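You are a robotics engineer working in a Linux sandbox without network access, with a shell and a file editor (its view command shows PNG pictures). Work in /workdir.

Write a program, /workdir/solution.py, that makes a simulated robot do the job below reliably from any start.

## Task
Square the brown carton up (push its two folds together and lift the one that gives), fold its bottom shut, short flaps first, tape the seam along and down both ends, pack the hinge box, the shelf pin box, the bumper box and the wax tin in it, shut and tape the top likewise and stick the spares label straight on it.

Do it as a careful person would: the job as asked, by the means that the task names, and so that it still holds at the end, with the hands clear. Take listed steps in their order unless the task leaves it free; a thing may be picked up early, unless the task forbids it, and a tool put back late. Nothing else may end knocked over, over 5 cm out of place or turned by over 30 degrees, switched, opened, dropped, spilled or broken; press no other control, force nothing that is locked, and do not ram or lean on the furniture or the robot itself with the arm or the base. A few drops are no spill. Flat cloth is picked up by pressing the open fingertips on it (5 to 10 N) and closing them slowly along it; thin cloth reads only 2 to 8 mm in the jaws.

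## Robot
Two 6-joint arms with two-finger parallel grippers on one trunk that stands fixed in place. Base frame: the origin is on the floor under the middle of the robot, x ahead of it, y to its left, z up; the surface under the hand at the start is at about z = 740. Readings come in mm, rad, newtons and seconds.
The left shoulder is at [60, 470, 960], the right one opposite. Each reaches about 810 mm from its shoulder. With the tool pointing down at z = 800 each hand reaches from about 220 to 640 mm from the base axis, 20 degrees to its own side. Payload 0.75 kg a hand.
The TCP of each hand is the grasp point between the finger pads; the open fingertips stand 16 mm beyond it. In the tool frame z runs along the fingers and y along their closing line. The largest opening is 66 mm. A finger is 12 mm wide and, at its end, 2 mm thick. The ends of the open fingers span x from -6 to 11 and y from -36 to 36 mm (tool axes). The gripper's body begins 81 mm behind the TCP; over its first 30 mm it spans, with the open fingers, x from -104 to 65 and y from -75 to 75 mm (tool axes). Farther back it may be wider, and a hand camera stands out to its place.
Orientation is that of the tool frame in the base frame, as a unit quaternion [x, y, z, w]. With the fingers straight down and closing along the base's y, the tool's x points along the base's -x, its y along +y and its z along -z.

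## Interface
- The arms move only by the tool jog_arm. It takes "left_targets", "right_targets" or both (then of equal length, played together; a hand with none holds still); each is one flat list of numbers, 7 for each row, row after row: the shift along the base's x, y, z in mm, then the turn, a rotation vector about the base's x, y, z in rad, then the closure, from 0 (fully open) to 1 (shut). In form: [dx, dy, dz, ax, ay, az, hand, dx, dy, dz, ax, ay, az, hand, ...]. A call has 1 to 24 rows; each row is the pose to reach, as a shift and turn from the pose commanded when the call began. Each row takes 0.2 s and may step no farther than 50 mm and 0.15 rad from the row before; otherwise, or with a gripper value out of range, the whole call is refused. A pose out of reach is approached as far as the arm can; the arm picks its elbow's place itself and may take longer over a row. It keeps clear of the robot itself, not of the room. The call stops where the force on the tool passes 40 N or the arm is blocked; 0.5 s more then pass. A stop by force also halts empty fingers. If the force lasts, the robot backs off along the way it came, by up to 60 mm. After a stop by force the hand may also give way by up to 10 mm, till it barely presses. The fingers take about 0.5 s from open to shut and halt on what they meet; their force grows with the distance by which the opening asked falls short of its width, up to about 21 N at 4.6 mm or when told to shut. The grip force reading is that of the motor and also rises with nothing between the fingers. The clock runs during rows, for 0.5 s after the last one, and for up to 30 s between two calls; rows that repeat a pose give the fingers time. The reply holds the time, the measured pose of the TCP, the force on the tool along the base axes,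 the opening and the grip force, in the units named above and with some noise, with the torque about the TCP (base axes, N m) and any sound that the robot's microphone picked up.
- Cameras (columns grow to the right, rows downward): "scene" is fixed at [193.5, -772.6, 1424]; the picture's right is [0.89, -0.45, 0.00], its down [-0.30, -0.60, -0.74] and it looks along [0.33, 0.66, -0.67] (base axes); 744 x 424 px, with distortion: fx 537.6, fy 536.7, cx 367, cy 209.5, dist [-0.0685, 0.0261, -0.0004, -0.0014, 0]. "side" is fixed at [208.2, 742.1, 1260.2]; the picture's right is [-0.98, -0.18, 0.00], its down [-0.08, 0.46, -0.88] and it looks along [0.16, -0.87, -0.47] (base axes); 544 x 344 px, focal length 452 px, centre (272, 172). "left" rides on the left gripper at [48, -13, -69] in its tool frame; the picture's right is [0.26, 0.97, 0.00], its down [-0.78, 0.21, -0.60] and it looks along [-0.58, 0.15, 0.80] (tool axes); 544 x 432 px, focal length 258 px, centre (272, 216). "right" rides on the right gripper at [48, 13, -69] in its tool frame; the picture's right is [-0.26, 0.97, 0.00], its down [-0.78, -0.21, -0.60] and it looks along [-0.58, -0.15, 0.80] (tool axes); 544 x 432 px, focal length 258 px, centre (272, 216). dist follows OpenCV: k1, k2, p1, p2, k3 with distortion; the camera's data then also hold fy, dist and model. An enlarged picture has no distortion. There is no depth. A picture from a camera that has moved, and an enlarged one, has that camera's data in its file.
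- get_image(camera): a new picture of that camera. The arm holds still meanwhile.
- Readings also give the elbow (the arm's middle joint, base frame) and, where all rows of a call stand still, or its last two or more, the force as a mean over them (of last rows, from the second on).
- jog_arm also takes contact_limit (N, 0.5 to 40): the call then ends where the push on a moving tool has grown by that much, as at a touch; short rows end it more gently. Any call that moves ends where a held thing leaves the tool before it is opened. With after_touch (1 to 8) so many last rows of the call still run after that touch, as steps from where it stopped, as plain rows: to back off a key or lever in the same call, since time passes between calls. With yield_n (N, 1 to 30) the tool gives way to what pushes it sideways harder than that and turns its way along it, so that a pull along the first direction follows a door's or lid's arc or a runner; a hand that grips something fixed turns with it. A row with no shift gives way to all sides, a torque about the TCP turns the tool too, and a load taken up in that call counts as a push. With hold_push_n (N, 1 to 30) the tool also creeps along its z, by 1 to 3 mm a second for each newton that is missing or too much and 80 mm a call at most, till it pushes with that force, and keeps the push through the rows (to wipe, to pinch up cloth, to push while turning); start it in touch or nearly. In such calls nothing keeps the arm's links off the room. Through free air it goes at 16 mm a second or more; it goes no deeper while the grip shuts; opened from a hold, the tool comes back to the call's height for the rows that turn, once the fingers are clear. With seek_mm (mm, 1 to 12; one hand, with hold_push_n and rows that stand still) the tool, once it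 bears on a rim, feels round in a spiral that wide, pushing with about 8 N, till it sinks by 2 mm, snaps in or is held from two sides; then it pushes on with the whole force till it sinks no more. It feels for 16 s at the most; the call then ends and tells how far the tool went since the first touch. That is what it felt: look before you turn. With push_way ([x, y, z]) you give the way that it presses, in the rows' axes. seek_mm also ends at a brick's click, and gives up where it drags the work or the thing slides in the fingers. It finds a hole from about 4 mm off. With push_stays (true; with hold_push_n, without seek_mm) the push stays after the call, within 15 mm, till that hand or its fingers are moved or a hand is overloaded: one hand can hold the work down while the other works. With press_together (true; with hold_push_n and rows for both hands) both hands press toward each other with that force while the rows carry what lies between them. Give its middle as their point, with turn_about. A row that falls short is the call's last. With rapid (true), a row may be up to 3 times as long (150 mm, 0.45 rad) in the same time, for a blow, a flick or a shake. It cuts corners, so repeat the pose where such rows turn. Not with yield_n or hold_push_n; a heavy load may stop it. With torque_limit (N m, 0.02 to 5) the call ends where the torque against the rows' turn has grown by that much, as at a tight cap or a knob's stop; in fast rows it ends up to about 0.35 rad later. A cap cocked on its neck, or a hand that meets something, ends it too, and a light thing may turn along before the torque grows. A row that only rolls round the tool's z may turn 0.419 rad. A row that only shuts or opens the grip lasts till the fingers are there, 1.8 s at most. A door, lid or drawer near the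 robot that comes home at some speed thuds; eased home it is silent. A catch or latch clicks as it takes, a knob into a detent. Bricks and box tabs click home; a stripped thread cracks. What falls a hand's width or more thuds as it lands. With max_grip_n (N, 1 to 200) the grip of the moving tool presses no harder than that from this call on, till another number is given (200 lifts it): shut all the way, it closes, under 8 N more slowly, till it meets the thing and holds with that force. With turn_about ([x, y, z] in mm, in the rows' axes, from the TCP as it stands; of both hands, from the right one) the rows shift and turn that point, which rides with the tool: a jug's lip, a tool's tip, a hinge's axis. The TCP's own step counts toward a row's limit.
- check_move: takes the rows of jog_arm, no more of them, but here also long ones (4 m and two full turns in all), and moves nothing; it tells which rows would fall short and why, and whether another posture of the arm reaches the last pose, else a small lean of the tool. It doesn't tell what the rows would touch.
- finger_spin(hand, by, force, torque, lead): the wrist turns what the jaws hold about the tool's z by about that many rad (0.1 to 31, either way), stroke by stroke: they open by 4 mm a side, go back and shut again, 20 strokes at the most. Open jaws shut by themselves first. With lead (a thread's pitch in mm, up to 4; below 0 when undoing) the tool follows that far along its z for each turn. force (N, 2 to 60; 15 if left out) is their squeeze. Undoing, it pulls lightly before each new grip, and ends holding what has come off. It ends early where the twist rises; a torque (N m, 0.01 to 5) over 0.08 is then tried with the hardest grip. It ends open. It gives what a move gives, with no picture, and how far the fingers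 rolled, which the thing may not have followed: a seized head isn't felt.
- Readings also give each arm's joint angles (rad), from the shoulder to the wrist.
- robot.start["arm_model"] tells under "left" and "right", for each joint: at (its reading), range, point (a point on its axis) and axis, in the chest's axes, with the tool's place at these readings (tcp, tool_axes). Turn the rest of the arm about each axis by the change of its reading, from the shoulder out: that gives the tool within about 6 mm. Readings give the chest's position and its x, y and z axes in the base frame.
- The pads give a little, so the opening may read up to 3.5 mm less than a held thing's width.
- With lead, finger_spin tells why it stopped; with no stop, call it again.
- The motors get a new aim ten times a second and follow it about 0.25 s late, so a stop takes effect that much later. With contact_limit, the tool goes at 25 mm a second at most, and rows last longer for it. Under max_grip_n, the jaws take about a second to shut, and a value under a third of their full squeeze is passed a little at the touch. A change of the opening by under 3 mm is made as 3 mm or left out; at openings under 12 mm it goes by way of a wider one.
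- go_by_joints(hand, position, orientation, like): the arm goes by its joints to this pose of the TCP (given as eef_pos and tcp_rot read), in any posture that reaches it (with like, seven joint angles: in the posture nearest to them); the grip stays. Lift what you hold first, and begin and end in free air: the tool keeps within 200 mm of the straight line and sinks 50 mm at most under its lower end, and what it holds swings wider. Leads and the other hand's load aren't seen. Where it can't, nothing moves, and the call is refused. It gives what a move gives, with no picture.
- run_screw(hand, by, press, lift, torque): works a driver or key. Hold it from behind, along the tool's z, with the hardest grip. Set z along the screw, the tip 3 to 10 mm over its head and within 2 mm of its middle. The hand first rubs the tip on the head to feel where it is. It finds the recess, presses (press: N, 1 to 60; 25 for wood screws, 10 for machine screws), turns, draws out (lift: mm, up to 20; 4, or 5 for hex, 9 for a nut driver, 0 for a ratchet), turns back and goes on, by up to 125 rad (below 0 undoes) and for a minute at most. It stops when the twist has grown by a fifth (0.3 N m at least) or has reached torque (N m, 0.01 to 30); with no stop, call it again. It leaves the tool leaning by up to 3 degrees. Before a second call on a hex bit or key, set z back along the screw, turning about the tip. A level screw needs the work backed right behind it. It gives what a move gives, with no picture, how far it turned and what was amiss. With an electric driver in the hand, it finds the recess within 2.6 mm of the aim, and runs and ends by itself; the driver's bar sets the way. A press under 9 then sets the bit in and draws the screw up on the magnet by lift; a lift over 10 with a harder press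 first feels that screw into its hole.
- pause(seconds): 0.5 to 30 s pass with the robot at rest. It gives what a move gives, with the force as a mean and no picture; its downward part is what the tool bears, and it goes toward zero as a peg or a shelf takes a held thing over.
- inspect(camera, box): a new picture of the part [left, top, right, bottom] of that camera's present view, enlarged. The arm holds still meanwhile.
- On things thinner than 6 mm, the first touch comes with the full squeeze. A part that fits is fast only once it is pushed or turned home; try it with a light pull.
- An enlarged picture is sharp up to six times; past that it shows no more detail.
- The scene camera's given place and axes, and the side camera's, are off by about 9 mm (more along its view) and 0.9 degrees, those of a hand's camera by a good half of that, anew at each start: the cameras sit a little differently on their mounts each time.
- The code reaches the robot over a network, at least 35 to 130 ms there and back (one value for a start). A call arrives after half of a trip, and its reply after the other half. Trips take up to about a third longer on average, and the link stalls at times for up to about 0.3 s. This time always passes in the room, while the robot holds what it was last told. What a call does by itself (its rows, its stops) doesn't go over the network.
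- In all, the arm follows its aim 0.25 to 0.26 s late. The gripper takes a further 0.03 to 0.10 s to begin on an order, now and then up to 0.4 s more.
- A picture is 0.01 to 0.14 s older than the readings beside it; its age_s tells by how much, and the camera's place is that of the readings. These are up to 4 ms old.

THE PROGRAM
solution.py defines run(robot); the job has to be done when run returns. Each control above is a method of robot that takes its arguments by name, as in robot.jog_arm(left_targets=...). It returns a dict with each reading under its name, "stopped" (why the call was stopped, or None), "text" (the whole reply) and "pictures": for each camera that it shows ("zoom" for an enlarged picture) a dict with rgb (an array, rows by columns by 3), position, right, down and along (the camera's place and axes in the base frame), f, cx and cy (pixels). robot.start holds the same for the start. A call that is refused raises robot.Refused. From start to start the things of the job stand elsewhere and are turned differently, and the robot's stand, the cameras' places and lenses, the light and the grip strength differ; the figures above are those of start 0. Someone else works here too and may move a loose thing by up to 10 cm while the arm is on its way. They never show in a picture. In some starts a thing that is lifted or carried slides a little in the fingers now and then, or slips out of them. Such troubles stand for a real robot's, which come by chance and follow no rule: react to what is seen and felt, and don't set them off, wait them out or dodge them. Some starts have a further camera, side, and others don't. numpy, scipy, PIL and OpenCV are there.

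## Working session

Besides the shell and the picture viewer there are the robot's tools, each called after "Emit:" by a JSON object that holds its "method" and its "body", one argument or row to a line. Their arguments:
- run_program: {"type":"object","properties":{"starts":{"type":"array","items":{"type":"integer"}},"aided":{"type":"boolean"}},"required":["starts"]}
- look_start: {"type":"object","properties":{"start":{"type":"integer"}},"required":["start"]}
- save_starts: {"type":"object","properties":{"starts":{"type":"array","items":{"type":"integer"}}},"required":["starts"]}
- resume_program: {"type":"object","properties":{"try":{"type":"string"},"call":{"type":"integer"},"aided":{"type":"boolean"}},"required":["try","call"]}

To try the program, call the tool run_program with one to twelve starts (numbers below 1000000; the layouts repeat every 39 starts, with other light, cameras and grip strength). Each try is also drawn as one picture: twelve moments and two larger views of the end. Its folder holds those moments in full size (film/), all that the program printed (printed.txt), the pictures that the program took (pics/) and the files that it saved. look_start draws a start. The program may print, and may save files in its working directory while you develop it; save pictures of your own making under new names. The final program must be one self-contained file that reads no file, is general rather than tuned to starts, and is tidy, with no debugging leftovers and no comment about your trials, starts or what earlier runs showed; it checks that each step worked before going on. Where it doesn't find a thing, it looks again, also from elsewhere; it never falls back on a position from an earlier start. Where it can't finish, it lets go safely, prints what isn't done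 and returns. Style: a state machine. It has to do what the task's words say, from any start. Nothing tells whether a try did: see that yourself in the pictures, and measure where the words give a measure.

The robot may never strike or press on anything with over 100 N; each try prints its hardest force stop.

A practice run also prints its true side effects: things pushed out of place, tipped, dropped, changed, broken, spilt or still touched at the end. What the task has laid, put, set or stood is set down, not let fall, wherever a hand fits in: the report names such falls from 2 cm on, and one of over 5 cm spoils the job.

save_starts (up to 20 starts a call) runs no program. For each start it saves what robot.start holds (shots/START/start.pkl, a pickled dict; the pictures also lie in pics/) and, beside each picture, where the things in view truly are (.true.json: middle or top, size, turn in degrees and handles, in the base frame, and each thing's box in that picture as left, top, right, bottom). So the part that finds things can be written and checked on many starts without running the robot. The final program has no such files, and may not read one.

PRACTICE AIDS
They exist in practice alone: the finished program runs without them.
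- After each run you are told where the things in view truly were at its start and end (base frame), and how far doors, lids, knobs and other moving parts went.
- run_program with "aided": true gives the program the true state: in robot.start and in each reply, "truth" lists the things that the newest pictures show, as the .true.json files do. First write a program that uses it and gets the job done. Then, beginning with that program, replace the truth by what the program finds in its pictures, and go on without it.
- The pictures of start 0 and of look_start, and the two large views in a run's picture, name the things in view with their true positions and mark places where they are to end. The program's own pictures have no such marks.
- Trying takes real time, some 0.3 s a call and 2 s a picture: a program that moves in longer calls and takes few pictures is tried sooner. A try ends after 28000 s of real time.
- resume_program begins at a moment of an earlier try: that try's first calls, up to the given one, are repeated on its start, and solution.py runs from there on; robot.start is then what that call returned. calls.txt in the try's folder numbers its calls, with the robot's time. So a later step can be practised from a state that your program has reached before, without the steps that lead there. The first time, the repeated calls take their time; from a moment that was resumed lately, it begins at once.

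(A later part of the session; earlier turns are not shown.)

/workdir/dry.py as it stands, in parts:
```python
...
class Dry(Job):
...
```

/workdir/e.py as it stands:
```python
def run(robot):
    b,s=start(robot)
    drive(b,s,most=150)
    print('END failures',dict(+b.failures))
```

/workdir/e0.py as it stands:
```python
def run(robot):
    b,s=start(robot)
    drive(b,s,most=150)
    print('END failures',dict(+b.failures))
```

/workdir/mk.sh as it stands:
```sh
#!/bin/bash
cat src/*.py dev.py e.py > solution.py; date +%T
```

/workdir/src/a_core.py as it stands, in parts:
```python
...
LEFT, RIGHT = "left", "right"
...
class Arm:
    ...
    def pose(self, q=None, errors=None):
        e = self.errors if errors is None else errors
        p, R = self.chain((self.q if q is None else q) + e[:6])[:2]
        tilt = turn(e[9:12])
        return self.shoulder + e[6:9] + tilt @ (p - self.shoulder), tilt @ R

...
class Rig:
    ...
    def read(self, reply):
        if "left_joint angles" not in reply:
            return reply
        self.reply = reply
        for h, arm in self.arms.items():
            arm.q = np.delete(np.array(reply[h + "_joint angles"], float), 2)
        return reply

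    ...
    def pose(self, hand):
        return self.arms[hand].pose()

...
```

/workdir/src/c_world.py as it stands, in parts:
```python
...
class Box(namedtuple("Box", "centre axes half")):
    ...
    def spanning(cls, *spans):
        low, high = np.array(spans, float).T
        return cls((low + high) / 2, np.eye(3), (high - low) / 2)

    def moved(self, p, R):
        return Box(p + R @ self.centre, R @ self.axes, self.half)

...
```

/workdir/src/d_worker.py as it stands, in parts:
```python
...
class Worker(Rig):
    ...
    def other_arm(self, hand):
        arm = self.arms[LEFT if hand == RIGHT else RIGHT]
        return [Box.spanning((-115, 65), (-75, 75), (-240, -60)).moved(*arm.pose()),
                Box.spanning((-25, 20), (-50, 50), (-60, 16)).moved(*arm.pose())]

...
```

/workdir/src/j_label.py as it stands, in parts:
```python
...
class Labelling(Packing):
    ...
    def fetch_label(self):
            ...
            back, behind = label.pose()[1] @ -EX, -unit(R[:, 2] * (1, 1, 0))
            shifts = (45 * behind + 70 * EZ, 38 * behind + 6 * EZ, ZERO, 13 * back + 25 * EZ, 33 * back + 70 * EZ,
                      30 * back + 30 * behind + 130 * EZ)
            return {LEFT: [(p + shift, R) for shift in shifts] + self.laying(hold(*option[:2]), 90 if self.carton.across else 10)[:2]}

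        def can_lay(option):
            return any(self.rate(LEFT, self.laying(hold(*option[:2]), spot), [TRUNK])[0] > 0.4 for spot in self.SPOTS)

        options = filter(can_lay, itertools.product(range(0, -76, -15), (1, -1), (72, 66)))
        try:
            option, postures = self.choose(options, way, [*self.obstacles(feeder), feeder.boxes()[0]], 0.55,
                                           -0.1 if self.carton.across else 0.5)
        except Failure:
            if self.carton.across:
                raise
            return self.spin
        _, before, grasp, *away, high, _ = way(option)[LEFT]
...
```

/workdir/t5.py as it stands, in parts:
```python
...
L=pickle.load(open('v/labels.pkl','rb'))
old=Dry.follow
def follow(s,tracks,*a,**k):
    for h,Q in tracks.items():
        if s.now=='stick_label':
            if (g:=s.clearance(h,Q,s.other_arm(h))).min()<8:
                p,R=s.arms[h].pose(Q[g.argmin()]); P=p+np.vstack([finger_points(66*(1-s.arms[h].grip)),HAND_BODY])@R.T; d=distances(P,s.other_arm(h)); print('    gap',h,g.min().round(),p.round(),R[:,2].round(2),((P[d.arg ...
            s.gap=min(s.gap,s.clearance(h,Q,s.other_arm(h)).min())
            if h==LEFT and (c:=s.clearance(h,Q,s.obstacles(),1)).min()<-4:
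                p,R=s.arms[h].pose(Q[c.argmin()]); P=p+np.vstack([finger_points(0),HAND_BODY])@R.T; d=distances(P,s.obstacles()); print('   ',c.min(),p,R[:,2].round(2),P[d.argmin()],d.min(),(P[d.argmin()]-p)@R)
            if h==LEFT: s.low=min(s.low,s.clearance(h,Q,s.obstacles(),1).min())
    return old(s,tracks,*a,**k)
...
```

```bash
cd /workdir && python3 - <<'EOF'
s=open('t5.py').read()
s=s.replace("old=Dry.follow","SP=[Box.spanning(*x) for x in (((-35, 35), (-75, 75), (-97, -72)), ((38, 64), (-34, 34), (-94, -68)),((-115, -40), (-21, 21), (-132, -88)), ((-38, 38), (-38, 38), (-240, -97)),((-25,20),(-50,50),(-60,16)))]\nreal=lambda s,h:[b.moved(*s.arms[LEFT if h==RIGHT else RIGHT].pose()) for b in SP]\nold=Dry.follow").replace("s.other_arm(h)","real(s,h)")
open('t5.py','w').write(s)
EOF
python3 t5.py 5 6 14 0 21| grep -v "^The carton"
```

```text
5 [ 350. -155.] ((-45, -1, 72), 0.97) across True spot 90 gap 10 low -1
    gap right 2.0 [ 361. -112.  862.] [-0.2 -0.  -1. ] [-115.  -21.  -88.] 2.0 body over table 178.0
5 [ 383. -155.] ((-15, -1, 66), 0.89) across True spot 90 gap 2 low -2
6 [ 350. -155.] ((-45, -1, 72), 0.96) across True spot 90 gap 10 low -1
6 [ 383. -155.] ((-30, -1, 72), 0.96) across True spot 90 gap 10 low -2
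14 [ 350. -155.] ((-45, -1, 72), 0.94) across True spot 90 gap 10 low -1
    gap right 2.0 [ 361. -112.  862.] [-0.2 -0.  -1. ] [-115.  -21.  -88.] 2.0 body over table 178.0
14 [ 383. -155.] ((-15, -1, 72), 0.95) across True spot 90 gap 2 low -2
0 [ 350. -155.] ((0, 1, 72), 0.94) across False spot 50 gap 27 low -2
0 [ 383. -155.] ((0, 1, 72), 0.94) across False spot 50 gap 27 low -2
21 [ 350. -155.] ((-15, -1, 72), 0.97) across False spot 50 gap 26 low -2
21 [ 383. -155.] ((-15, -1, 72), 0.97) across False spot 30 gap 26 low -2
```

```bash
cd /workdir && sed -i 's/itertools.product(range(0, -76, -15), (1, -1), (72, 66))/itertools.product(range(-30 * self.carton.across, -76, -15), (1, -1), (72, 66))/' src/j_label.py && python3 t5.py 5 6 14 30 33| grep -v "^The carton"; cp e0.py e.py; ./mk.sh; rm -rf bak/src_117; cp -r src bak/src_117
```

```text
5 [ 350. -155.] ((-45, -1, 72), 0.97) across True spot 90 gap 10 low -1
5 [ 383. -155.] ((-30, -1, 72), 0.98) across True spot 90 gap 10 low -2
6 [ 350. -155.] ((-45, -1, 72), 0.96) across True spot 90 gap 10 low -1
6 [ 383. -155.] ((-30, -1, 72), 0.96) across True spot 90 gap 10 low -2
14 [ 350. -155.] ((-45, -1, 72), 0.94) across True spot 90 gap 10 low -1
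14 [ 383. -155.] ((-30, 1, 72), 0.96) across True spot 90 gap 16 low -2
30 [ 350. -155.] ((-45, -1, 72), 0.98) across True spot 90 gap 10 low -1
30 [ 383. -155.] ((-30, -1, 72), 0.98) across True spot 90 gap 10 low -2
33 [ 350. -155.] ((-45, -1, 72), 0.97) across True spot 90 gap 10 low -1
33 [ 383. -155.] ((-45, -1, 72), 0.97) across True spot 70 gap 10 low -1
17:15:55
```

Emit:
{"method": "run_program", "body": {
  "starts": [83,84,46,48,53,54,55,57,58,59,60,108],
  "aided": true
}}

```text
start 83: the program ran to its end; ended at 1532 s after 812 calls; force stops 0; side effects: none; picture: runs/117_start83/film.png
truly, at the start (base frame, mm): brown carton middle [437.0, -189.0, 742.0], turned -88.0 degrees; hinge box middle [329.0, -8.0, 760.0], turned -10.0 degrees; brown carton inside top [392.0, -191.0, 828.0], turned -88.0 degrees; shelf pin box middle [312.0, 135.0, 755.0], turned 136.0 degrees; bumper box middle [504.0, 182.0, 752.0], turned -126.0 degrees; wax tin middle [436.0, -2.0, 757.0], turned -110.0 degrees; spares label middle [589.0, 20.0, 815.0], turned -72.0 degrees; brown carton back wall middle [443.0, -359.0, 752.0], turned to 178.0 degrees (shut 90.0, open 0.0); brown carton back top flap middle [537.0, -355.0, 752.0], turned to 0.0 degrees (shut 90.0, open 0.0); brown carton right wall middle [445.0, -394.0, 745.0], turned to 2.0 degrees (shut 90.0, open 0.0); brown carton back bottom flap middle [350.0, -362.0, 752.0], turned to 0.0 degrees (shut 90.0, open 0.0); brown carton right top flap middle [535.0, -390.0, 745.0], turned to -0.0 degrees (shut 90.0, open 0.0); brown carton right bottom flap middle [355.0, -397.0, 745.0], turned to -0.0 degrees (shut 90.0, open 0.0); brown carton front top flap middle [531.0, -185.0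, 742.0], turned to 0.0 degrees (shut 90.0, open 0.0); brown carton left wall middle [435.0, -154.0, 749.0], turned to 2.0 degrees (shut 90.0, open 0.0); brown carton front bottom flap middle [343.0, -192.0, 742.0], turned to 0.0 degrees (shut 90.0, open 0.0)
truly, at the end (base frame, mm): brown carton middle [435.0, -146.0, 876.0], turned 89.0 degrees; hinge box middle [338.0, 216.0, 760.0], turned 0.0 degrees; brown carton inside top [349.0, -144.0, 921.0], turned 89.0 degrees; shelf pin box middle [312.0, 135.0, 755.0], turned 136.0 degrees; bumper box middle [504.0, 182.0, 752.0], turned -126.0 degrees; wax tin middle [407.0, 139.0, 757.0], turned -110.0 degrees; spares label middle [589.0, 20.0, 815.0], turned -72.0 degrees; brown carton right bottom flap middle [351.0, -68.0, 922.0], turned to 92.1 degrees (shut 90.0, open 0.0); brown carton right wall middle [350.0, -25.0, 876.0], turned to 91.9 degrees (shut 90.0, open 0.0); brown carton left bottom flap middle [346.0, -226.0, 921.0], turned to 92.5 degrees (shut 90.0, open 0.0); brown carton left wall middle [346.0, -269.0, 876.0], turned to 91.9 degrees (shut 90.0, open 0.0); brown carton front bottom flap middle [392.0, -145.0, 927.0], turned to 89.6 degrees (shut 90.0, open 0.0); brown carton back bottom flap middle [305.0, -149.0, 927.0], turned to 89.7 degrees (shut 90.0, open 0.0); brown carton right top flap middle [351.0, -25.0, 787.0], turned to -0.0 degrees (shut 90.0, open 0.0); brown carton left top flap middle [346.0, -269.0, 787.0], turned to 0.0 degrees (shut 90.0, open 0.0); brown carton back wall middle [262.0, -149.0, 876.0], turned to 88.1 degrees (shut 90.0, open 0.0)
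truly, parts that move: brown carton back wall turns from 90 (shut) to 0 (open) degrees: 178 at the start, 45 to 178 on the way, 88.1 at the end; brown carton back top flap turns from 90 (shut) to 0 (open) degrees: 0 at the start, 0 to 1 on the way, 0.9 at the end; brown carton right wall turns from 90 (shut) to 0 (open) degrees: 2 at the start, 2 to 135 on the way, 91.9 at the end; brown carton back bottom flap turns from 90 (shut) to 0 (open) degrees: 0 at the start, -2.1 to 90.4 on the way, 89.7 at the end; brown carton right top flap turns from 90 (shut) to 0 (open) degrees: -0 at the start, -0 to -0 on the way, -0 at the end; brown carton right bottom flap turns from 90 (shut) to 0 (open) degrees: -0 at the start, -0 to 152.4 on the way, 92.1 at the end; brown carton front top flap turns from 90 (shut) to 0 (open) degrees: 0 at the start, -0.1 to 0.9 on the way, 0.7 at the end; brown carton left wall turns from 90 (shut) to 0 (open) degrees: 2 at the start, 2 to 135 on the way, 91.9 at the end

start 84: the program ran to its end; ended at 1518 s after 808 calls; force stops 0; side effects: none; picture: runs/117_start84/film.png
truly, at the start (base frame, mm): brown carton middle [400.0, -147.0, 742.0], turned -103.0 degrees; hinge box middle [345.0, 222.0, 760.0], turned 137.0 degrees; brown carton inside top [356.0, -137.0, 828.0], turned -103.0 degrees; shelf pin box middle [314.0, 57.0, 755.0], turned 118.0 degrees; bumper box middle [475.0, 213.0, 752.0], turned -5.0 degrees; wax tin middle [445.0, 51.0, 757.0], turned -3.0 degrees; spares label middle [596.0, 48.0, 815.0], turned -61.0 degrees; brown carton left bottom flap middle [320.0, -93.0, 749.0], turned to 0.0 degrees (shut 90.0, open 0.0); brown carton front bottom flap middle [308.0, -126.0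, 742.0], turned to 0.0 degrees (shut 90.0, open 0.0); brown carton left wall middle [408.0, -113.0, 749.0], turned to 2.0 degrees (shut 90.0, open 0.0); brown carton back bottom flap middle [270.0, -292.0, 752.0], turned to 0.0 degrees (shut 90.0, open 0.0); brown carton back wall middle [362.0, -313.0, 752.0], turned to 178.0 degrees (shut 90.0, open 0.0); brown carton left top flap middle [495.0, -133.0, 749.0], turned to 0.0 degrees (shut 90.0, open 0.0); brown carton right bottom flap middle [266.0, -327.0, 745.0], turned to -0.0 degrees (shut 90.0, open 0.0); brown carton front top flap middle [491.0, -168.0, 742.0], turned to 0.0 degrees (shut 90.0, open 0.0); brown carton right wall middle [354.0, -347.0, 745.0], turned to 2.0 degrees (shut 90.0, open 0.0)
truly, at the end (base frame, mm): brown carton middle [346.0, -72.0, 792.0], turned 1.0 degrees; hinge box middle [344.0, -145.0, 763.0], turned -90.0 degrees; brown carton inside top [347.0, -159.0, 748.0], turned 1.0 degrees; shelf pin box middle [344.0, -185.0, 798.0], turned 90.0 degrees; bumper box middle [345.0, -182.0, 826.0], turned 90.0 degrees; wax tin middle [344.0, -112.0, 800.0], turned 87.0 degrees; spares label middle [373.0, -109.0, 845.0], turned -92.0 degrees; red tape gun middle [498.0, -552.0, 769.0], turned 5.0 degrees; brown carton back top flap middle [341.0, -202.0, 843.0], turned to 90.3 degrees (shut 90.0, open 0.0); brown carton back wall middle [342.0, -245.0, 792.0], turned to 88.0 degrees (shut 90.0, open 0.0); brown carton right top flap middle [423.0, -156.0, 837.0], turned to 92.6 degrees (shut 90.0, open 0.0); brown carton left top flap middle [265.0, -161.0, 837.0], turned to 93.0 degrees (shut 90.0, open 0.0); packing tape roll middle [410.0, -743.0, 764.0], turned 90.0 degrees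; brown carton front top flap middle [347.0, -115.0, 843.0], turned to 90.3 degrees (shut 90.0, open 0.0)
truly, parts that move: brown carton left bottom flap turns from 90 (shut) to 0 (open) degrees: 0 at the start, 0 to 153.3 on the way, 89.7 at the end; brown carton front bottom flap turns from 90 (shut) to 0 (open) degrees: 0 at the start, 0 to 90.3 on the way, 90 at the end; brown carton left wall turns from 90 (shut) to 0 (open) degrees: 2 at the start, 2 to 135 on the way, 92 at the end; brown carton back bottom flap turns from 90 (shut) to 0 (open) degrees: 0 at the start, -2.4 to 90.4 on the way, 90 at the end; brown carton back wall turns from 90 (shut) to 0 (open) degrees: 178 at the start, 45 to 178 on the way, 88 at the end; brown carton left top flap turns from 90 (shut) to 0 (open) degrees: 0 at the start, 0 to 153.1 on the way, 93 at the end; brown carton right bottom flap turns from 90 (shut) to 0 (open) degrees: -0 at the start, -0 to 152.4 on the way, 89.7 at the end; brown carton front top flap turns from 90 (shut) to 0 (open) degrees: 0 at the start, -81.1 to 90.4 on the way, 90.3 at the end

start 46: the program ran to its end; ended at 1339 s after 711 calls; force stops 0; side effects: none; picture: runs/117_start46/film.png
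truly, at the start (base frame, mm): brown carton middle [388.0, -103.0, 742.0], turned -81.0 degrees; hinge box middle [338.0, 127.0, 760.0], turned 0.0 degrees; brown carton inside top [344.0, -110.0, 828.0], turned -81.0 degrees; shelf pin box middle [449.0, 182.0, 755.0], turned 165.0 degrees; bumper box middle [433.0, 92.0, 752.0], turned 99.0 degrees; wax tin middle [532.0, 309.0, 757.0], turned -143.0 degrees; spares label middle [638.0, 155.0, 815.0], turned -91.0 degrees; brown carton left bottom flap middle [294.0, -82.0, 749.0], turned to 0.0 degrees (shut 90.0, open 0.0); brown carton left wall middle [383.0, -69.0, 749.0], turned to 2.0 degrees (shut 90.0, open 0.0); brown carton front bottom flap middle [296.0, -117.0, 742.0], turned to 0.0 degrees (shut 90.0, open 0.0); brown carton left top flap middle [472.0, -55.0, 749.0], turned to 0.0 degrees (shut 90.0, open 0.0); brown carton front top flap middle [481.0, -90.0, 742.0], turned to 0.0 degrees (shut 90.0, open 0.0); brown carton back bottom flap middle [321.0, -285.0, 752.0], turned to 0.0 degrees (shut 90.0, open 0.0); brown carton back wall middle [414.0, -271.0, 752.0], turned to 178.0 degrees (shut 90.0, open 0.0); brown carton right bottom flap middle [330.0, -319.0, 745.0], turned to -0.0 degrees (shut 90.0, open 0.0); brown carton right wall middle [419.0, -306.0, 745.0], turned to 2.0 degrees (shut 90.0, open 0.0)
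truly, at the end (base frame, mm): brown carton middle [466.0, -156.0, 792.0], turned -89.0 degrees; hinge box middle [365.0, -155.0, 763.0], turned -180.0 degrees; brown carton inside top [380.0, -158.0, 748.0], turned -89.0 degrees; shelf pin box middle [404.0, -154.0, 798.0], turned -180.0 degrees; bumper box middle [400.0, -154.0, 826.0], turned -179.0 degrees; wax tin middle [334.0, -155.0, 800.0], turned 38.0 degrees; spares label middle [337.0, -149.0, 845.0], turned -179.0 degrees; brown carton right top flap middle [383.0, -234.0, 837.0], turned to 92.7 degrees (shut 90.0, open 0.0); brown carton right wall middle [382.0, -277.0, 792.0], turned to 92.0 degrees (shut 90.0, open 0.0); red tape gun middle [512.0, -483.0, 769.0], turned 25.0 degrees; brown carton front top flap middle [423.0, -157.0, 843.0], turned to 90.3 degrees (shut 90.0, open 0.0); brown carton back top flap middle [336.0, -153.0, 843.0], turned to 90.3 degrees (shut 90.0, open 0.0); packing tape roll middle [460.0, -693.0, 764.0], turned 90.0 degrees; brown carton right bottom flap middle [383.0, -234.0, 745.0], turned to 89.7 degrees (shut 90.0, open 0.0)
truly, parts that move: brown carton left bottom flap turns from 90 (shut) to 0 (open) degrees: 0 at the start, 0 to 151.6 on the way, 89.7 at the end; brown carton left wall turns from 90 (shut) to 0 (open) degrees: 2 at the start, 2 to 135 on the way, 92 at the end; brown carton front bottom flap turns from 90 (shut) to 0 (open) degrees: 0 at the start, 0 to 90.3 on the way, 90 at the end; brown carton left top flap turns from 90 (shut) to 0 (open) degrees: 0 at the start, 0 to 152.7 on the way, 92.8 at the end; brown carton front top flap turns from 90 (shut) to 0 (open) degrees: 0 at the start, -86.1 to 90.4 on the way, 90.3 at the end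; brown carton back bottom flap turns from 90 (shut) to 0 (open) degrees: 0 at the start, -2.4 to 90.3 on the way, 90 at the end; brown carton back wall turns from 90 (shut) to 0 (open) degrees: 178 at the start, 45 to 178 on the way, 88 at the end; brown carton right bottom flap turns from 90 (shut) to 0 (open) degrees: -0 at the start, -0 to 150.6 on the way, 89.7 at the end

start 48: the program ran to its end; ended at 1380 s after 722 calls; force stops 0; side effects: none; picture: runs/117_start48/film.png
truly, at the start (base frame, mm): brown carton middle [370.0, -57.0, 742.0], turned -92.0 degrees; hinge box middle [299.0, 151.0, 760.0], turned 73.0 degrees; brown carton inside top [326.0, -56.0, 828.0], turned -92.0 degrees; shelf pin box middle [344.0, 371.0, 755.0], turned 46.0 degrees; bumper box middle [437.0, 284.0, 752.0], turned -11.0 degrees; wax tin middle [427.0, 185.0, 757.0], turned 128.0 degrees; spares label middle [579.0, 198.0, 815.0], turned -79.0 degrees; brown carton left wall middle [371.0, -22.0, 749.0], turned to 2.0 degrees (shut 90.0, open 0.0); brown carton left bottom flap middle [281.0, -19.0, 749.0], turned to 0.0 degrees (shut 90.0, open 0.0); brown carton front bottom flap middle [276.0, -54.0, 742.0], turned to 0.0 degrees (shut 90.0, open 0.0); brown carton back wall middle [364.0, -227.0, 752.0], turned to 178.0 degrees (shut 90.0, open 0.0); brown carton left top flap middle [461.0, -25.0, 749.0], turned to 0.0 degrees (shut 90.0, open 0.0); brown carton front top flap middle [464.0, -60.0, 742.0], turned to 0.0 degrees (shut 90.0, open 0.0); brown carton back bottom flap middle [271.0, -224.0, 752.0], turned to 0.0 degrees (shut 90.0, open 0.0); brown carton right wall middle [363.0, -262.0, 745.0], turned to 2.0 degrees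 (shut 90.0, open 0.0); brown carton back top flap middle [458.0, -230.0, 752.0], turned to 0.0 degrees (shut 90.0, open 0.0)
truly, at the end (base frame, mm): brown carton middle [431.0, -157.0, 792.0], turned -89.0 degrees; hinge box middle [332.0, -154.0, 763.0], turned -179.0 degrees; brown carton inside top [344.0, -159.0, 748.0], turned -89.0 degrees; shelf pin box middle [369.0, -156.0, 798.0], turned -179.0 degrees; bumper box middle [364.0, -155.0, 826.0], turned 1.0 degrees; wax tin middle [293.0, -156.0, 800.0], turned -50.0 degrees; spares label middle [299.0, -153.0, 845.0], turned -179.0 degrees; brown carton right top flap middle [346.0, -235.0, 837.0], turned to 92.6 degrees (shut 90.0, open 0.0); red tape gun middle [468.0, -425.0, 769.0], turned 23.0 degrees; brown carton right wall middle [345.0, -278.0, 792.0], turned to 91.8 degrees (shut 90.0, open 0.0); packing tape roll middle [410.0, -643.0, 764.0], turned 90.0 degrees; brown carton front top flap middle [388.0, -158.0, 843.0], turned to 90.2 degrees (shut 90.0, open 0.0); brown carton back top flap middle [300.0, -154.0, 843.0], turned to 90.3 degrees (shut 90.0, open 0.0); brown carton right bottom flap middle [346.0, -235.0, 745.0], turned to 89.7 degrees (shut 90.0, open 0.0)
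truly, parts that move: brown carton left wall turns from 90 (shut) to 0 (open) degrees: 2 at the start, 2 to 135 on the way, 91.8 at the end; brown carton left bottom flap turns from 90 (shut) to 0 (open) degrees: 0 at the start, 0 to 152.4 on the way, 89.7 at the end; brown carton front bottom flap turns from 90 (shut) to 0 (open) degrees: 0 at the start, 0 to 90.4 on the way, 90 at the end; brown carton back wall turns from 90 (shut) to 0 (open) degrees: 178 at the start, 45 to 178 on the way, 88.2 at the end; brown carton left top flap turns from 90 (shut) to 0 (open) degrees: 0 at the start, 0 to 152.5 on the way, 92.8 at the end; brown carton front top flap turns from 90 (shut) to 0 (open) degrees: 0 at the start, -81.5 to 90.4 on the way, 90.2 at the end; brown carton back bottom flap turns from 90 (shut) to 0 (open) degrees: 0 at the start, -2.2 to 90.3 on the way, 90 at the end; brown carton right wall turns from 90 (shut) to 0 (open) degrees: 2 at the start, 2 to 135 on the way, 91.8 at the end

start 53: the program ran to its end; ended at 1545 s after 810 calls; force stops 2, the hardest at 40 N; side effects: none; picture: runs/117_start53/film.png
truly, at the start (base frame, mm): brown carton middle [397.0, -249.0, 742.0], turned -76.0 degrees; hinge box middle [302.0, 23.0, 760.0], turned -82.0 degrees; brown carton inside top [354.0, -260.0, 828.0], turned -76.0 degrees; shelf pin box middle [412.0, -44.0, 755.0], turned 69.0 degrees; bumper box middle [301.0, 164.0, 752.0], turned -135.0 degrees; wax tin middle [399.0, 145.0, 757.0], turned -25.0 degrees; spares label middle [513.0, 92.0, 815.0], turned -59.0 degrees; label feeder middle [535.0, 105.0, 777.0], turned -59.0 degrees; brown carton left bottom flap middle [301.0, -237.0, 749.0], turned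 to 0.0 degrees (shut 90.0, open 0.0); brown carton left wall middle [389.0, -215.0, 749.0], turned to 2.0 degrees (shut 90.0, open 0.0); brown carton front bottom flap middle [306.0, -272.0, 742.0], turned to 0.0 degrees (shut 90.0, open 0.0); brown carton left top flap middle [476.0, -194.0, 749.0], turned to 0.0 degrees (shut 90.0, open 0.0); brown carton front top flap middle [488.0, -227.0, 742.0], turned to 0.0 degrees (shut 90.0, open 0.0); brown carton back bottom flap middle [346.0, -437.0, 752.0], turned to 0.0 degrees (shut 90.0, open 0.0); brown carton back wall middle [437.0, -414.0, 752.0], turned to 178.0 degrees (shut 90.0, open 0.0); brown carton right bottom flap middle [358.0, -470.0, 745.0], turned to -0.0 degrees (shut 90.0, open 0.0)
truly, at the end (base frame, mm): brown carton middle [454.0, -152.0, 792.0], turned -88.0 degrees; hinge box middle [351.0, -155.0, 763.0], turned 3.0 degrees; brown carton inside top [367.0, -155.0, 748.0], turned -88.0 degrees; shelf pin box middle [389.0, -155.0, 798.0], turned -177.0 degrees; bumper box middle [390.0, -152.0, 826.0], turned -178.0 degrees; wax tin middle [320.0, -155.0, 800.0], turned 157.0 degrees; spares label middle [323.0, -105.0, 846.0], turned -175.0 degrees; brown carton right top flap middle [371.0, -231.0, 837.0], turned to 93.1 degrees (shut 90.0, open 0.0); brown carton right wall middle [371.0, -275.0, 792.0], turned to 91.6 degrees (shut 90.0, open 0.0); brown carton front top flap middle [411.0, -154.0, 843.0], turned to 90.3 degrees (shut 90.0, open 0.0); brown carton back top flap middle [323.0, -152.0, 843.0], turned to 90.3 degrees (shut 90.0, open 0.0); red tape gun middle [479.0, -684.0, 769.0], turned -2.0 degrees
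truly, parts that move: brown carton left bottom flap turns from 90 (shut) to 0 (open) degrees: 0 at the start, 0 to 149.4 on the way, 89.7 at the end; brown carton left wall turns from 90 (shut) to 0 (open) degrees: 2 at the start, 2 to 135 on the way, 91.6 at the end; brown carton front bottom flap turns from 90 (shut) to 0 (open) degrees: 0 at the start, 0 to 90.3 on the way, 90 at the end; brown carton left top flap turns from 90 (shut) to 0 (open) degrees: 0 at the start, 0 to 152.6 on the way, 92.8 at the end; brown carton front top flap turns from 90 (shut) to 0 (open) degrees: 0 at the start, -85.2 to 90.4 on the way, 90.3 at the end; brown carton back bottom flap turns from 90 (shut) to 0 (open) degrees: 0 at the start, -2.3 to 90.3 on the way, 90 at the end; brown carton back wall turns from 90 (shut) to 0 (open) degrees: 178 at the start, 45 to 178 on the way, 88.4 at the end; brown carton right bottom flap turns from 90 (shut) to 0 (open) degrees: -0 at the start, -0 to 151.6 on the way, 89.7 at the end

start 54: the program ran to its end; ended at 1352 s after 720 calls; force stops 0; side effects: none; picture: runs/117_start54/film.png
truly, at the start (base frame, mm): brown carton middle [423.0, -107.0, 742.0], turned -93.0 degrees; hinge box middle [372.0, 84.0, 760.0], turned -11.0 degrees; brown carton inside top [378.0, -105.0, 828.0], turned -93.0 degrees; shelf pin box middle [295.0, 300.0, 755.0], turned 54.0 degrees; bumper box middle [324.0, 193.0, 752.0], turned -119.0 degrees; wax tin middle [426.0, 264.0, 757.0], turned -16.0 degrees; spares label middle [547.0, 185.0, 815.0], turned -80.0 degrees; brown carton left bottom flap middle [335.0, -68.0, 749.0], turned to 0.0 degrees (shut 90.0, open 0.0); brown carton front bottom flap middle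 [329.0, -102.0, 742.0], turned to 0.0 degrees (shut 90.0, open 0.0); brown carton left wall middle [424.0, -72.0, 749.0], turned to 2.0 degrees (shut 90.0, open 0.0); brown carton back bottom flap middle [320.0, -272.0, 752.0], turned to 0.0 degrees (shut 90.0, open 0.0); brown carton left top flap middle [514.0, -77.0, 749.0], turned to 0.0 degrees (shut 90.0, open 0.0); brown carton back wall middle [414.0, -277.0, 752.0], turned to 178.0 degrees (shut 90.0, open 0.0); brown carton front top flap middle [516.0, -112.0, 742.0], turned to 0.0 degrees (shut 90.0, open 0.0); label feeder middle [572.0, 189.0, 777.0], turned -80.0 degrees; brown carton right bottom flap middle [323.0, -307.0, 745.0], turned to -0.0 degrees (shut 90.0, open 0.0)
truly, at the end (base frame, mm): brown carton middle [438.0, -157.0, 792.0], turned -90.0 degrees; hinge box middle [340.0, -157.0, 763.0], turned -180.0 degrees; brown carton inside top [351.0, -157.0, 748.0], turned -90.0 degrees; shelf pin box middle [380.0, -156.0, 798.0], turned -179.0 degrees; bumper box middle [370.0, -156.0, 826.0], turned 0.0 degrees; wax tin middle [305.0, -158.0, 800.0], turned 165.0 degrees; spares label middle [307.0, -148.0, 845.0], turned 179.0 degrees; red tape gun middle [469.0, -483.0, 769.0], turned 13.0 degrees; brown carton right top flap middle [352.0, -235.0, 837.0], turned to 93.1 degrees (shut 90.0, open 0.0); brown carton right wall middle [351.0, -278.0, 792.0], turned to 90.8 degrees (shut 90.0, open 0.0); packing tape roll middle [410.0, -693.0, 764.0], turned 90.0 degrees; brown carton front top flap middle [395.0, -157.0, 843.0], turned to 90.3 degrees (shut 90.0, open 0.0); brown carton back top flap middle [307.0, -155.0, 843.0], turned to 90.4 degrees (shut 90.0, open 0.0); brown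 carton right bottom flap middle [352.0, -235.0, 745.0], turned to 89.7 degrees (shut 90.0, open 0.0)
truly, parts that move: brown carton left bottom flap turns from 90 (shut) to 0 (open) degrees: 0 at the start, 0 to 153.3 on the way, 89.7 at the end; brown carton front bottom flap turns from 90 (shut) to 0 (open) degrees: 0 at the start, -1.2 to 90.4 on the way, 90 at the end; brown carton left wall turns from 90 (shut) to 0 (open) degrees: 2 at the start, 2 to 135 on the way, 90.8 at the end; brown carton back bottom flap turns from 90 (shut) to 0 (open) degrees: 0 at the start, -2.4 to 90.4 on the way, 90 at the end; brown carton left top flap turns from 90 (shut) to 0 (open) degrees: 0 at the start, 0 to 151.3 on the way, 92 at the end; brown carton back wall turns from 90 (shut) to 0 (open) degrees: 178 at the start, 45 to 178 on the way, 89.2 at the end; brown carton front top flap turns from 90 (shut) to 0 (open) degrees: 0 at the start, -76.5 to 90.4 on the way, 90.3 at the end; brown carton right bottom flap turns from 90 (shut) to 0 (open) degrees: -0 at the start, -0 to 152.7 on the way, 89.7 at the end

start 55: the program ran to its end; ended at 1429 s after 778 calls; force stops 0; side effects: none; picture: runs/117_start55/film.png
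truly, at the start (base frame, mm): brown carton middle [413.0, -162.0, 742.0], turned -92.0 degrees; hinge box middle [424.0, 215.0, 760.0], turned -28.0 degrees; brown carton inside top [368.0, -161.0, 828.0], turned -92.0 degrees; shelf pin box middle [287.0, 36.0, 755.0], turned 76.0 degrees; bumper box middle [303.0, 149.0, 752.0], turned 25.0 degrees; wax tin middle [427.0, 27.0, 757.0], turned -41.0 degrees; spares label middle [538.0, 109.0, 815.0], turned -100.0 degrees; brown carton front bottom flap middle [319.0, -159.0, 742.0], turned to 0.0 degrees (shut 90.0, open 0.0); brown carton left bottom flap middle [324.0, -124.0, 749.0], turned to 0.0 degrees (shut 90.0, open 0.0); brown carton left wall middle [414.0, -127.0, 749.0], turned to 2.0 degrees (shut 90.0, open 0.0); brown carton back bottom flap middle [313.0, -329.0, 752.0], turned to 0.0 degrees (shut 90.0, open 0.0); brown carton back wall middle [406.0, -332.0, 752.0], turned to 178.0 degrees (shut 90.0, open 0.0); brown carton left top flap middle [504.0, -131.0, 749.0], turned to 0.0 degrees (shut 90.0, open 0.0); brown carton front top flap middle [506.0, -166.0, 742.0], turned to 0.0 degrees (shut 90.0, open 0.0); brown carton right bottom flap middle [315.0, -364.0, 745.0], turned to -0.0 degrees (shut 90.0, open 0.0); brown carton right wall middle [405.0, -368.0, 745.0], turned to 2.0 degrees (shut 90.0, open 0.0)
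truly, at the end (base frame, mm): brown carton middle [417.0, -158.0, 792.0], turned -88.0 degrees; hinge box middle [318.0, -160.0, 763.0], turned -179.0 degrees; brown carton inside top [331.0, -161.0, 748.0], turned -88.0 degrees; shelf pin box middle [358.0, -157.0, 798.0], turned -179.0 degrees; bumper box middle [346.0, -160.0, 828.0], turned -177.0 degrees; wax tin middle [285.0, -158.0, 801.0], turned 136.0 degrees; spares label middle [289.0, -154.0, 846.0], turned -178.0 degrees; red tape gun middle [432.0, -533.0, 769.0], turned 30.0 degrees; brown carton right top flap middle [335.0, -237.0, 838.0], turned to 91.8 degrees (shut 90.0, open 0.0); brown carton right wall middle [335.0, -280.0, 792.0], turned to 92.0 degrees (shut 90.0, open 0.0); brown carton front top flap middle [374.0, -160.0, 843.0], turned to 90.1 degrees (shut 90.0, open 0.0); brown carton back top flap middle [287.0, -157.0, 844.0], turned to 89.4 degrees (shut 90.0, open 0.0); brown carton right bottom flap middle [335.0, -237.0, 745.0], turned to 89.7 degrees (shut 90.0, open 0.0); packing tape roll middle [410.0, -743.0, 764.0], turned 90.0 degrees
truly, parts that move: brown carton front bottom flap turns from 90 (shut) to 0 (open) degrees: 0 at the start, 0 to 90.4 on the way, 90 at the end; brown carton left bottom flap turns from 90 (shut) to 0 (open) degrees: 0 at the start, 0 to 153 on the way, 89.7 at the end; brown carton left wall turns from 90 (shut) to 0 (open) degrees: 2 at the start, 2 to 135 on the way, 92 at the end; brown carton back bottom flap turns from 90 (shut) to 0 (open) degrees: 0 at the start, -2.2 to 90.4 on the way, 90 at the end; brown carton back wall turns from 90 (shut) to 0 (open) degrees: 178 at the start, 45 to 178 on the way, 88 at the end; brown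 carton left top flap turns from 90 (shut) to 0 (open) degrees: 0 at the start, 0 to 152.5 on the way, 92.8 at the end; brown carton front top flap turns from 90 (shut) to 0 (open) degrees: 0 at the start, -84.9 to 90.3 on the way, 90.1 at the end; brown carton right bottom flap turns from 90 (shut) to 0 (open) degrees: -0 at the start, -0 to 152.5 on the way, 89.7 at the end

start 57: the program ran to its end; ended at 242 s after 109 calls; force stops 0; side effects: none; picture: runs/117_start57/film.png
truly, at the start (base frame, mm): brown carton middle [410.0, -148.0, 742.0], turned -90.0 degrees; hinge box middle [320.0, 52.0, 760.0], turned -1.0 degrees; brown carton inside top [365.0, -148.0, 828.0], turned -90.0 degrees; shelf pin box middle [449.0, 139.0, 755.0], turned 91.0 degrees; bumper box middle [396.0, 238.0, 752.0], turned 52.0 degrees; wax tin middle [421.0, 31.0, 757.0], turned -32.0 degrees; spares label middle [555.0, 92.0, 815.0], turned -90.0 degrees; brown carton left bottom flap middle [320.0, -113.0, 749.0], turned to 0.0 degrees (shut 90.0, open 0.0); brown carton front bottom flap middle [316.0, -148.0, 742.0], turned to 0.0 degrees (shut 90.0, open 0.0); label feeder middle [581.0, 92.0, 777.0], turned -90.0 degrees; brown carton left wall middle [410.0, -113.0, 749.0], turned to 2.0 degrees (shut 90.0, open 0.0); brown carton back bottom flap middle [316.0, -318.0, 752.0], turned to 0.0 degrees (shut 90.0, open 0.0); brown carton back wall middle [410.0, -318.0, 752.0], turned to 178.0 degrees (shut 90.0, open 0.0); brown carton right bottom flap middle [320.0, -353.0, 745.0], turned to -0.0 degrees (shut 90.0, open 0.0); brown carton left top flap middle [500.0, -113.0, 749.0], turned to 0.0 degrees (shut 90.0, open 0.0); brown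 carton right wall middle [410.0, -353.0, 745.0], turned to 2.0 degrees (shut 90.0, open 0.0)
truly, at the end (base frame, mm): brown carton middle [410.0, -148.0, 742.0], turned -90.0 degrees; hinge box middle [316.0, 138.0, 760.0], turned 0.0 degrees; brown carton inside top [365.0, -148.0, 828.0], turned -90.0 degrees; shelf pin box middle [449.0, 139.0, 755.0], turned 91.0 degrees; bumper box middle [396.0, 238.0, 752.0], turned 52.0 degrees; wax tin middle [421.0, 31.0, 757.0], turned -32.0 degrees; spares label middle [555.0, 92.0, 815.0], turned -90.0 degrees; red tape gun middle [424.0, -579.0, 769.0], turned 10.0 degrees; brown carton right wall middle [410.0, -353.0, 745.0], turned to 2.0 degrees (shut 90.0, open 0.0); brown carton right bottom flap middle [320.0, -353.0, 745.0], turned to -0.0 degrees (shut 90.0, open 0.0); brown carton back wall middle [410.0, -318.0, 752.0], turned to 178.0 degrees (shut 90.0, open 0.0); brown carton back bottom flap middle [316.0, -318.0, 752.0], turned to 0.0 degrees (shut 90.0, open 0.0); brown carton right top flap middle [500.0, -353.0, 745.0], turned to -0.0 degrees (shut 90.0, open 0.0); brown carton back top flap middle [504.0, -318.0, 752.0], turned to 0.0 degrees (shut 90.0, open 0.0); packing tape roll middle [410.0, -743.0, 764.0], turned 90.0 degrees
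truly, parts that move: brown carton left bottom flap turns from 90 (shut) to 0 (open) degrees: 0 at the start, 0 to 0 on the way, 0 at the end; brown carton front bottom flap turns from 90 (shut) to 0 (open) degrees: 0 at the start, 0 to 0 on the way, 0 at the end; brown carton left wall turns from 90 (shut) to 0 (open) degrees: 2 at the start, 2 to 2 on the way, 2 at the end; brown carton back bottom flap turns from 90 (shut) to 0 (open) degrees: 0 at the start, 0 to 0 on the way, 0 at the end; brown carton back wall turns from 90 (shut) to 0 (open) degrees: 178 at the start, 178 to 178 on the way, 178 at the end; brown carton right bottom flap turns from 90 (shut) to 0 (open) degrees: -0 at the start, -0 to -0 on the way, -0 at the end; brown carton left top flap turns from 90 (shut) to 0 (open) degrees: 0 at the start, 0 to 0 on the way, 0 at the end; brown carton right wall turns from 90 (shut) to 0 (open) degrees: 2 at the start, 2 to 2 on the way, 2 at the end

start 58: the program ran to its end; ended at 895 s after 454 calls; force stops 0; side effects: none; picture: runs/117_start58/film.png
truly, at the start (base frame, mm): hinge box middle [474.0, 45.0, 760.0], turned -76.0 degrees; brown carton inside top [447.0, -175.0, 828.0], turned -105.0 degrees; shelf pin box middle [359.0, 86.0, 755.0], turned 35.0 degrees; bumper box middle [460.0, 224.0, 752.0], turned -77.0 degrees; wax tin middle [359.0, 214.0, 757.0], turned -110.0 degrees; spares label middle [582.0, 127.0, 815.0], turned -107.0 degrees; brown carton left bottom flap middle [412.0, -129.0, 749.0], turned to 0.0 degrees (shut 90.0, open 0.0); brown carton front bottom flap middle [399.0, -162.0, 742.0], turned to 0.0 degrees (shut 90.0, open 0.0); brown carton left wall middle [499.0, -153.0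, 749.0], turned to 2.0 degrees (shut 90.0, open 0.0); brown carton back bottom flap middle [354.0, -326.0, 752.0], turned to 0.0 degrees (shut 90.0, open 0.0); brown carton right bottom flap middle [349.0, -361.0, 745.0], turned to -0.0 degrees (shut 90.0, open 0.0); label feeder middle [607.0, 120.0, 777.0], turned -107.0 degrees; brown carton back wall middle [445.0, -351.0, 752.0], turned to 178.0 degrees (shut 90.0, open 0.0); brown carton left top flap middle [586.0, -177.0, 749.0], turned to 0.0 degrees (shut 90.0, open 0.0); brown carton front top flap middle [580.0, -211.0, 742.0], turned to 0.0 degrees (shut 90.0, open 0.0); brown carton right wall middle [436.0, -385.0, 745.0], turned to 2.0 degrees (shut 90.0, open 0.0)
truly, at the end (base frame, mm): brown carton middle [292.0, -155.0, 792.0], turned 93.0 degrees; hinge box middle [347.0, 275.0, 760.0], turned -2.0 degrees; brown carton inside top [379.0, -150.0, 748.0], turned 93.0 degrees; shelf pin box middle [352.0, 141.0, 755.0], turned 0.0 degrees; bumper box middle [460.0, 224.0, 752.0], turned -77.0 degrees; wax tin middle [359.0, 214.0, 757.0], turned -110.0 degrees; spares label middle [582.0, 127.0, 815.0], turned -107.0 degrees; brown carton left top flap middle [386.0, -275.0, 882.0], turned to 0.3 degrees (shut 90.0, open 0.0); brown carton left wall middle [386.0, -275.0, 792.0], turned to 92.0 degrees (shut 90.0, open 0.0); red tape gun middle [552.0, -604.0, 769.0], turned 25.0 degrees; brown carton front top flap middle [260.0, -157.0, 872.0], turned to -47.1 degrees (shut 90.0, open 0.0); brown carton back top flap middle [497.0, -150.0, 872.0], turned to -47.6 degrees (shut 90.0, open 0.0); brown carton left bottom flap middle [385.0, -232.0, 746.0], turned to 90.0 degrees (shut 90.0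, open 0.0)
truly, parts that move: brown carton left bottom flap turns from 90 (shut) to 0 (open) degrees: 0 at the start, 0 to 153 on the way, 90 at the end; brown carton front bottom flap turns from 90 (shut) to 0 (open) degrees: 0 at the start, 0 to 90.3 on the way, 90.2 at the end; brown carton left wall turns from 90 (shut) to 0 (open) degrees: 2 at the start, 2 to 135 on the way, 92 at the end; brown carton back bottom flap turns from 90 (shut) to 0 (open) degrees: 0 at the start, 0 to 90.4 on the way, 90.3 at the end; brown carton right bottom flap turns from 90 (shut) to 0 (open) degrees: -0 at the start, -0.1 to 151.7 on the way, 90 at the end; brown carton back wall turns from 90 (shut) to 0 (open) degrees: 178 at the start, 45 to 178 on the way, 88 at the end; brown carton left top flap turns from 90 (shut) to 0 (open) degrees: 0 at the start, 0 to 0.3 on the way, 0.3 at the end; brown carton front top flap turns from 90 (shut) to 0 (open) degrees: 0 at the start, -81 to 0.6 on the way, -47.1 at the end

start 59: the program ran to its end; ended at 1620 s after 870 calls; force stops 0; side effects: none; picture: runs/117_start59/film.png
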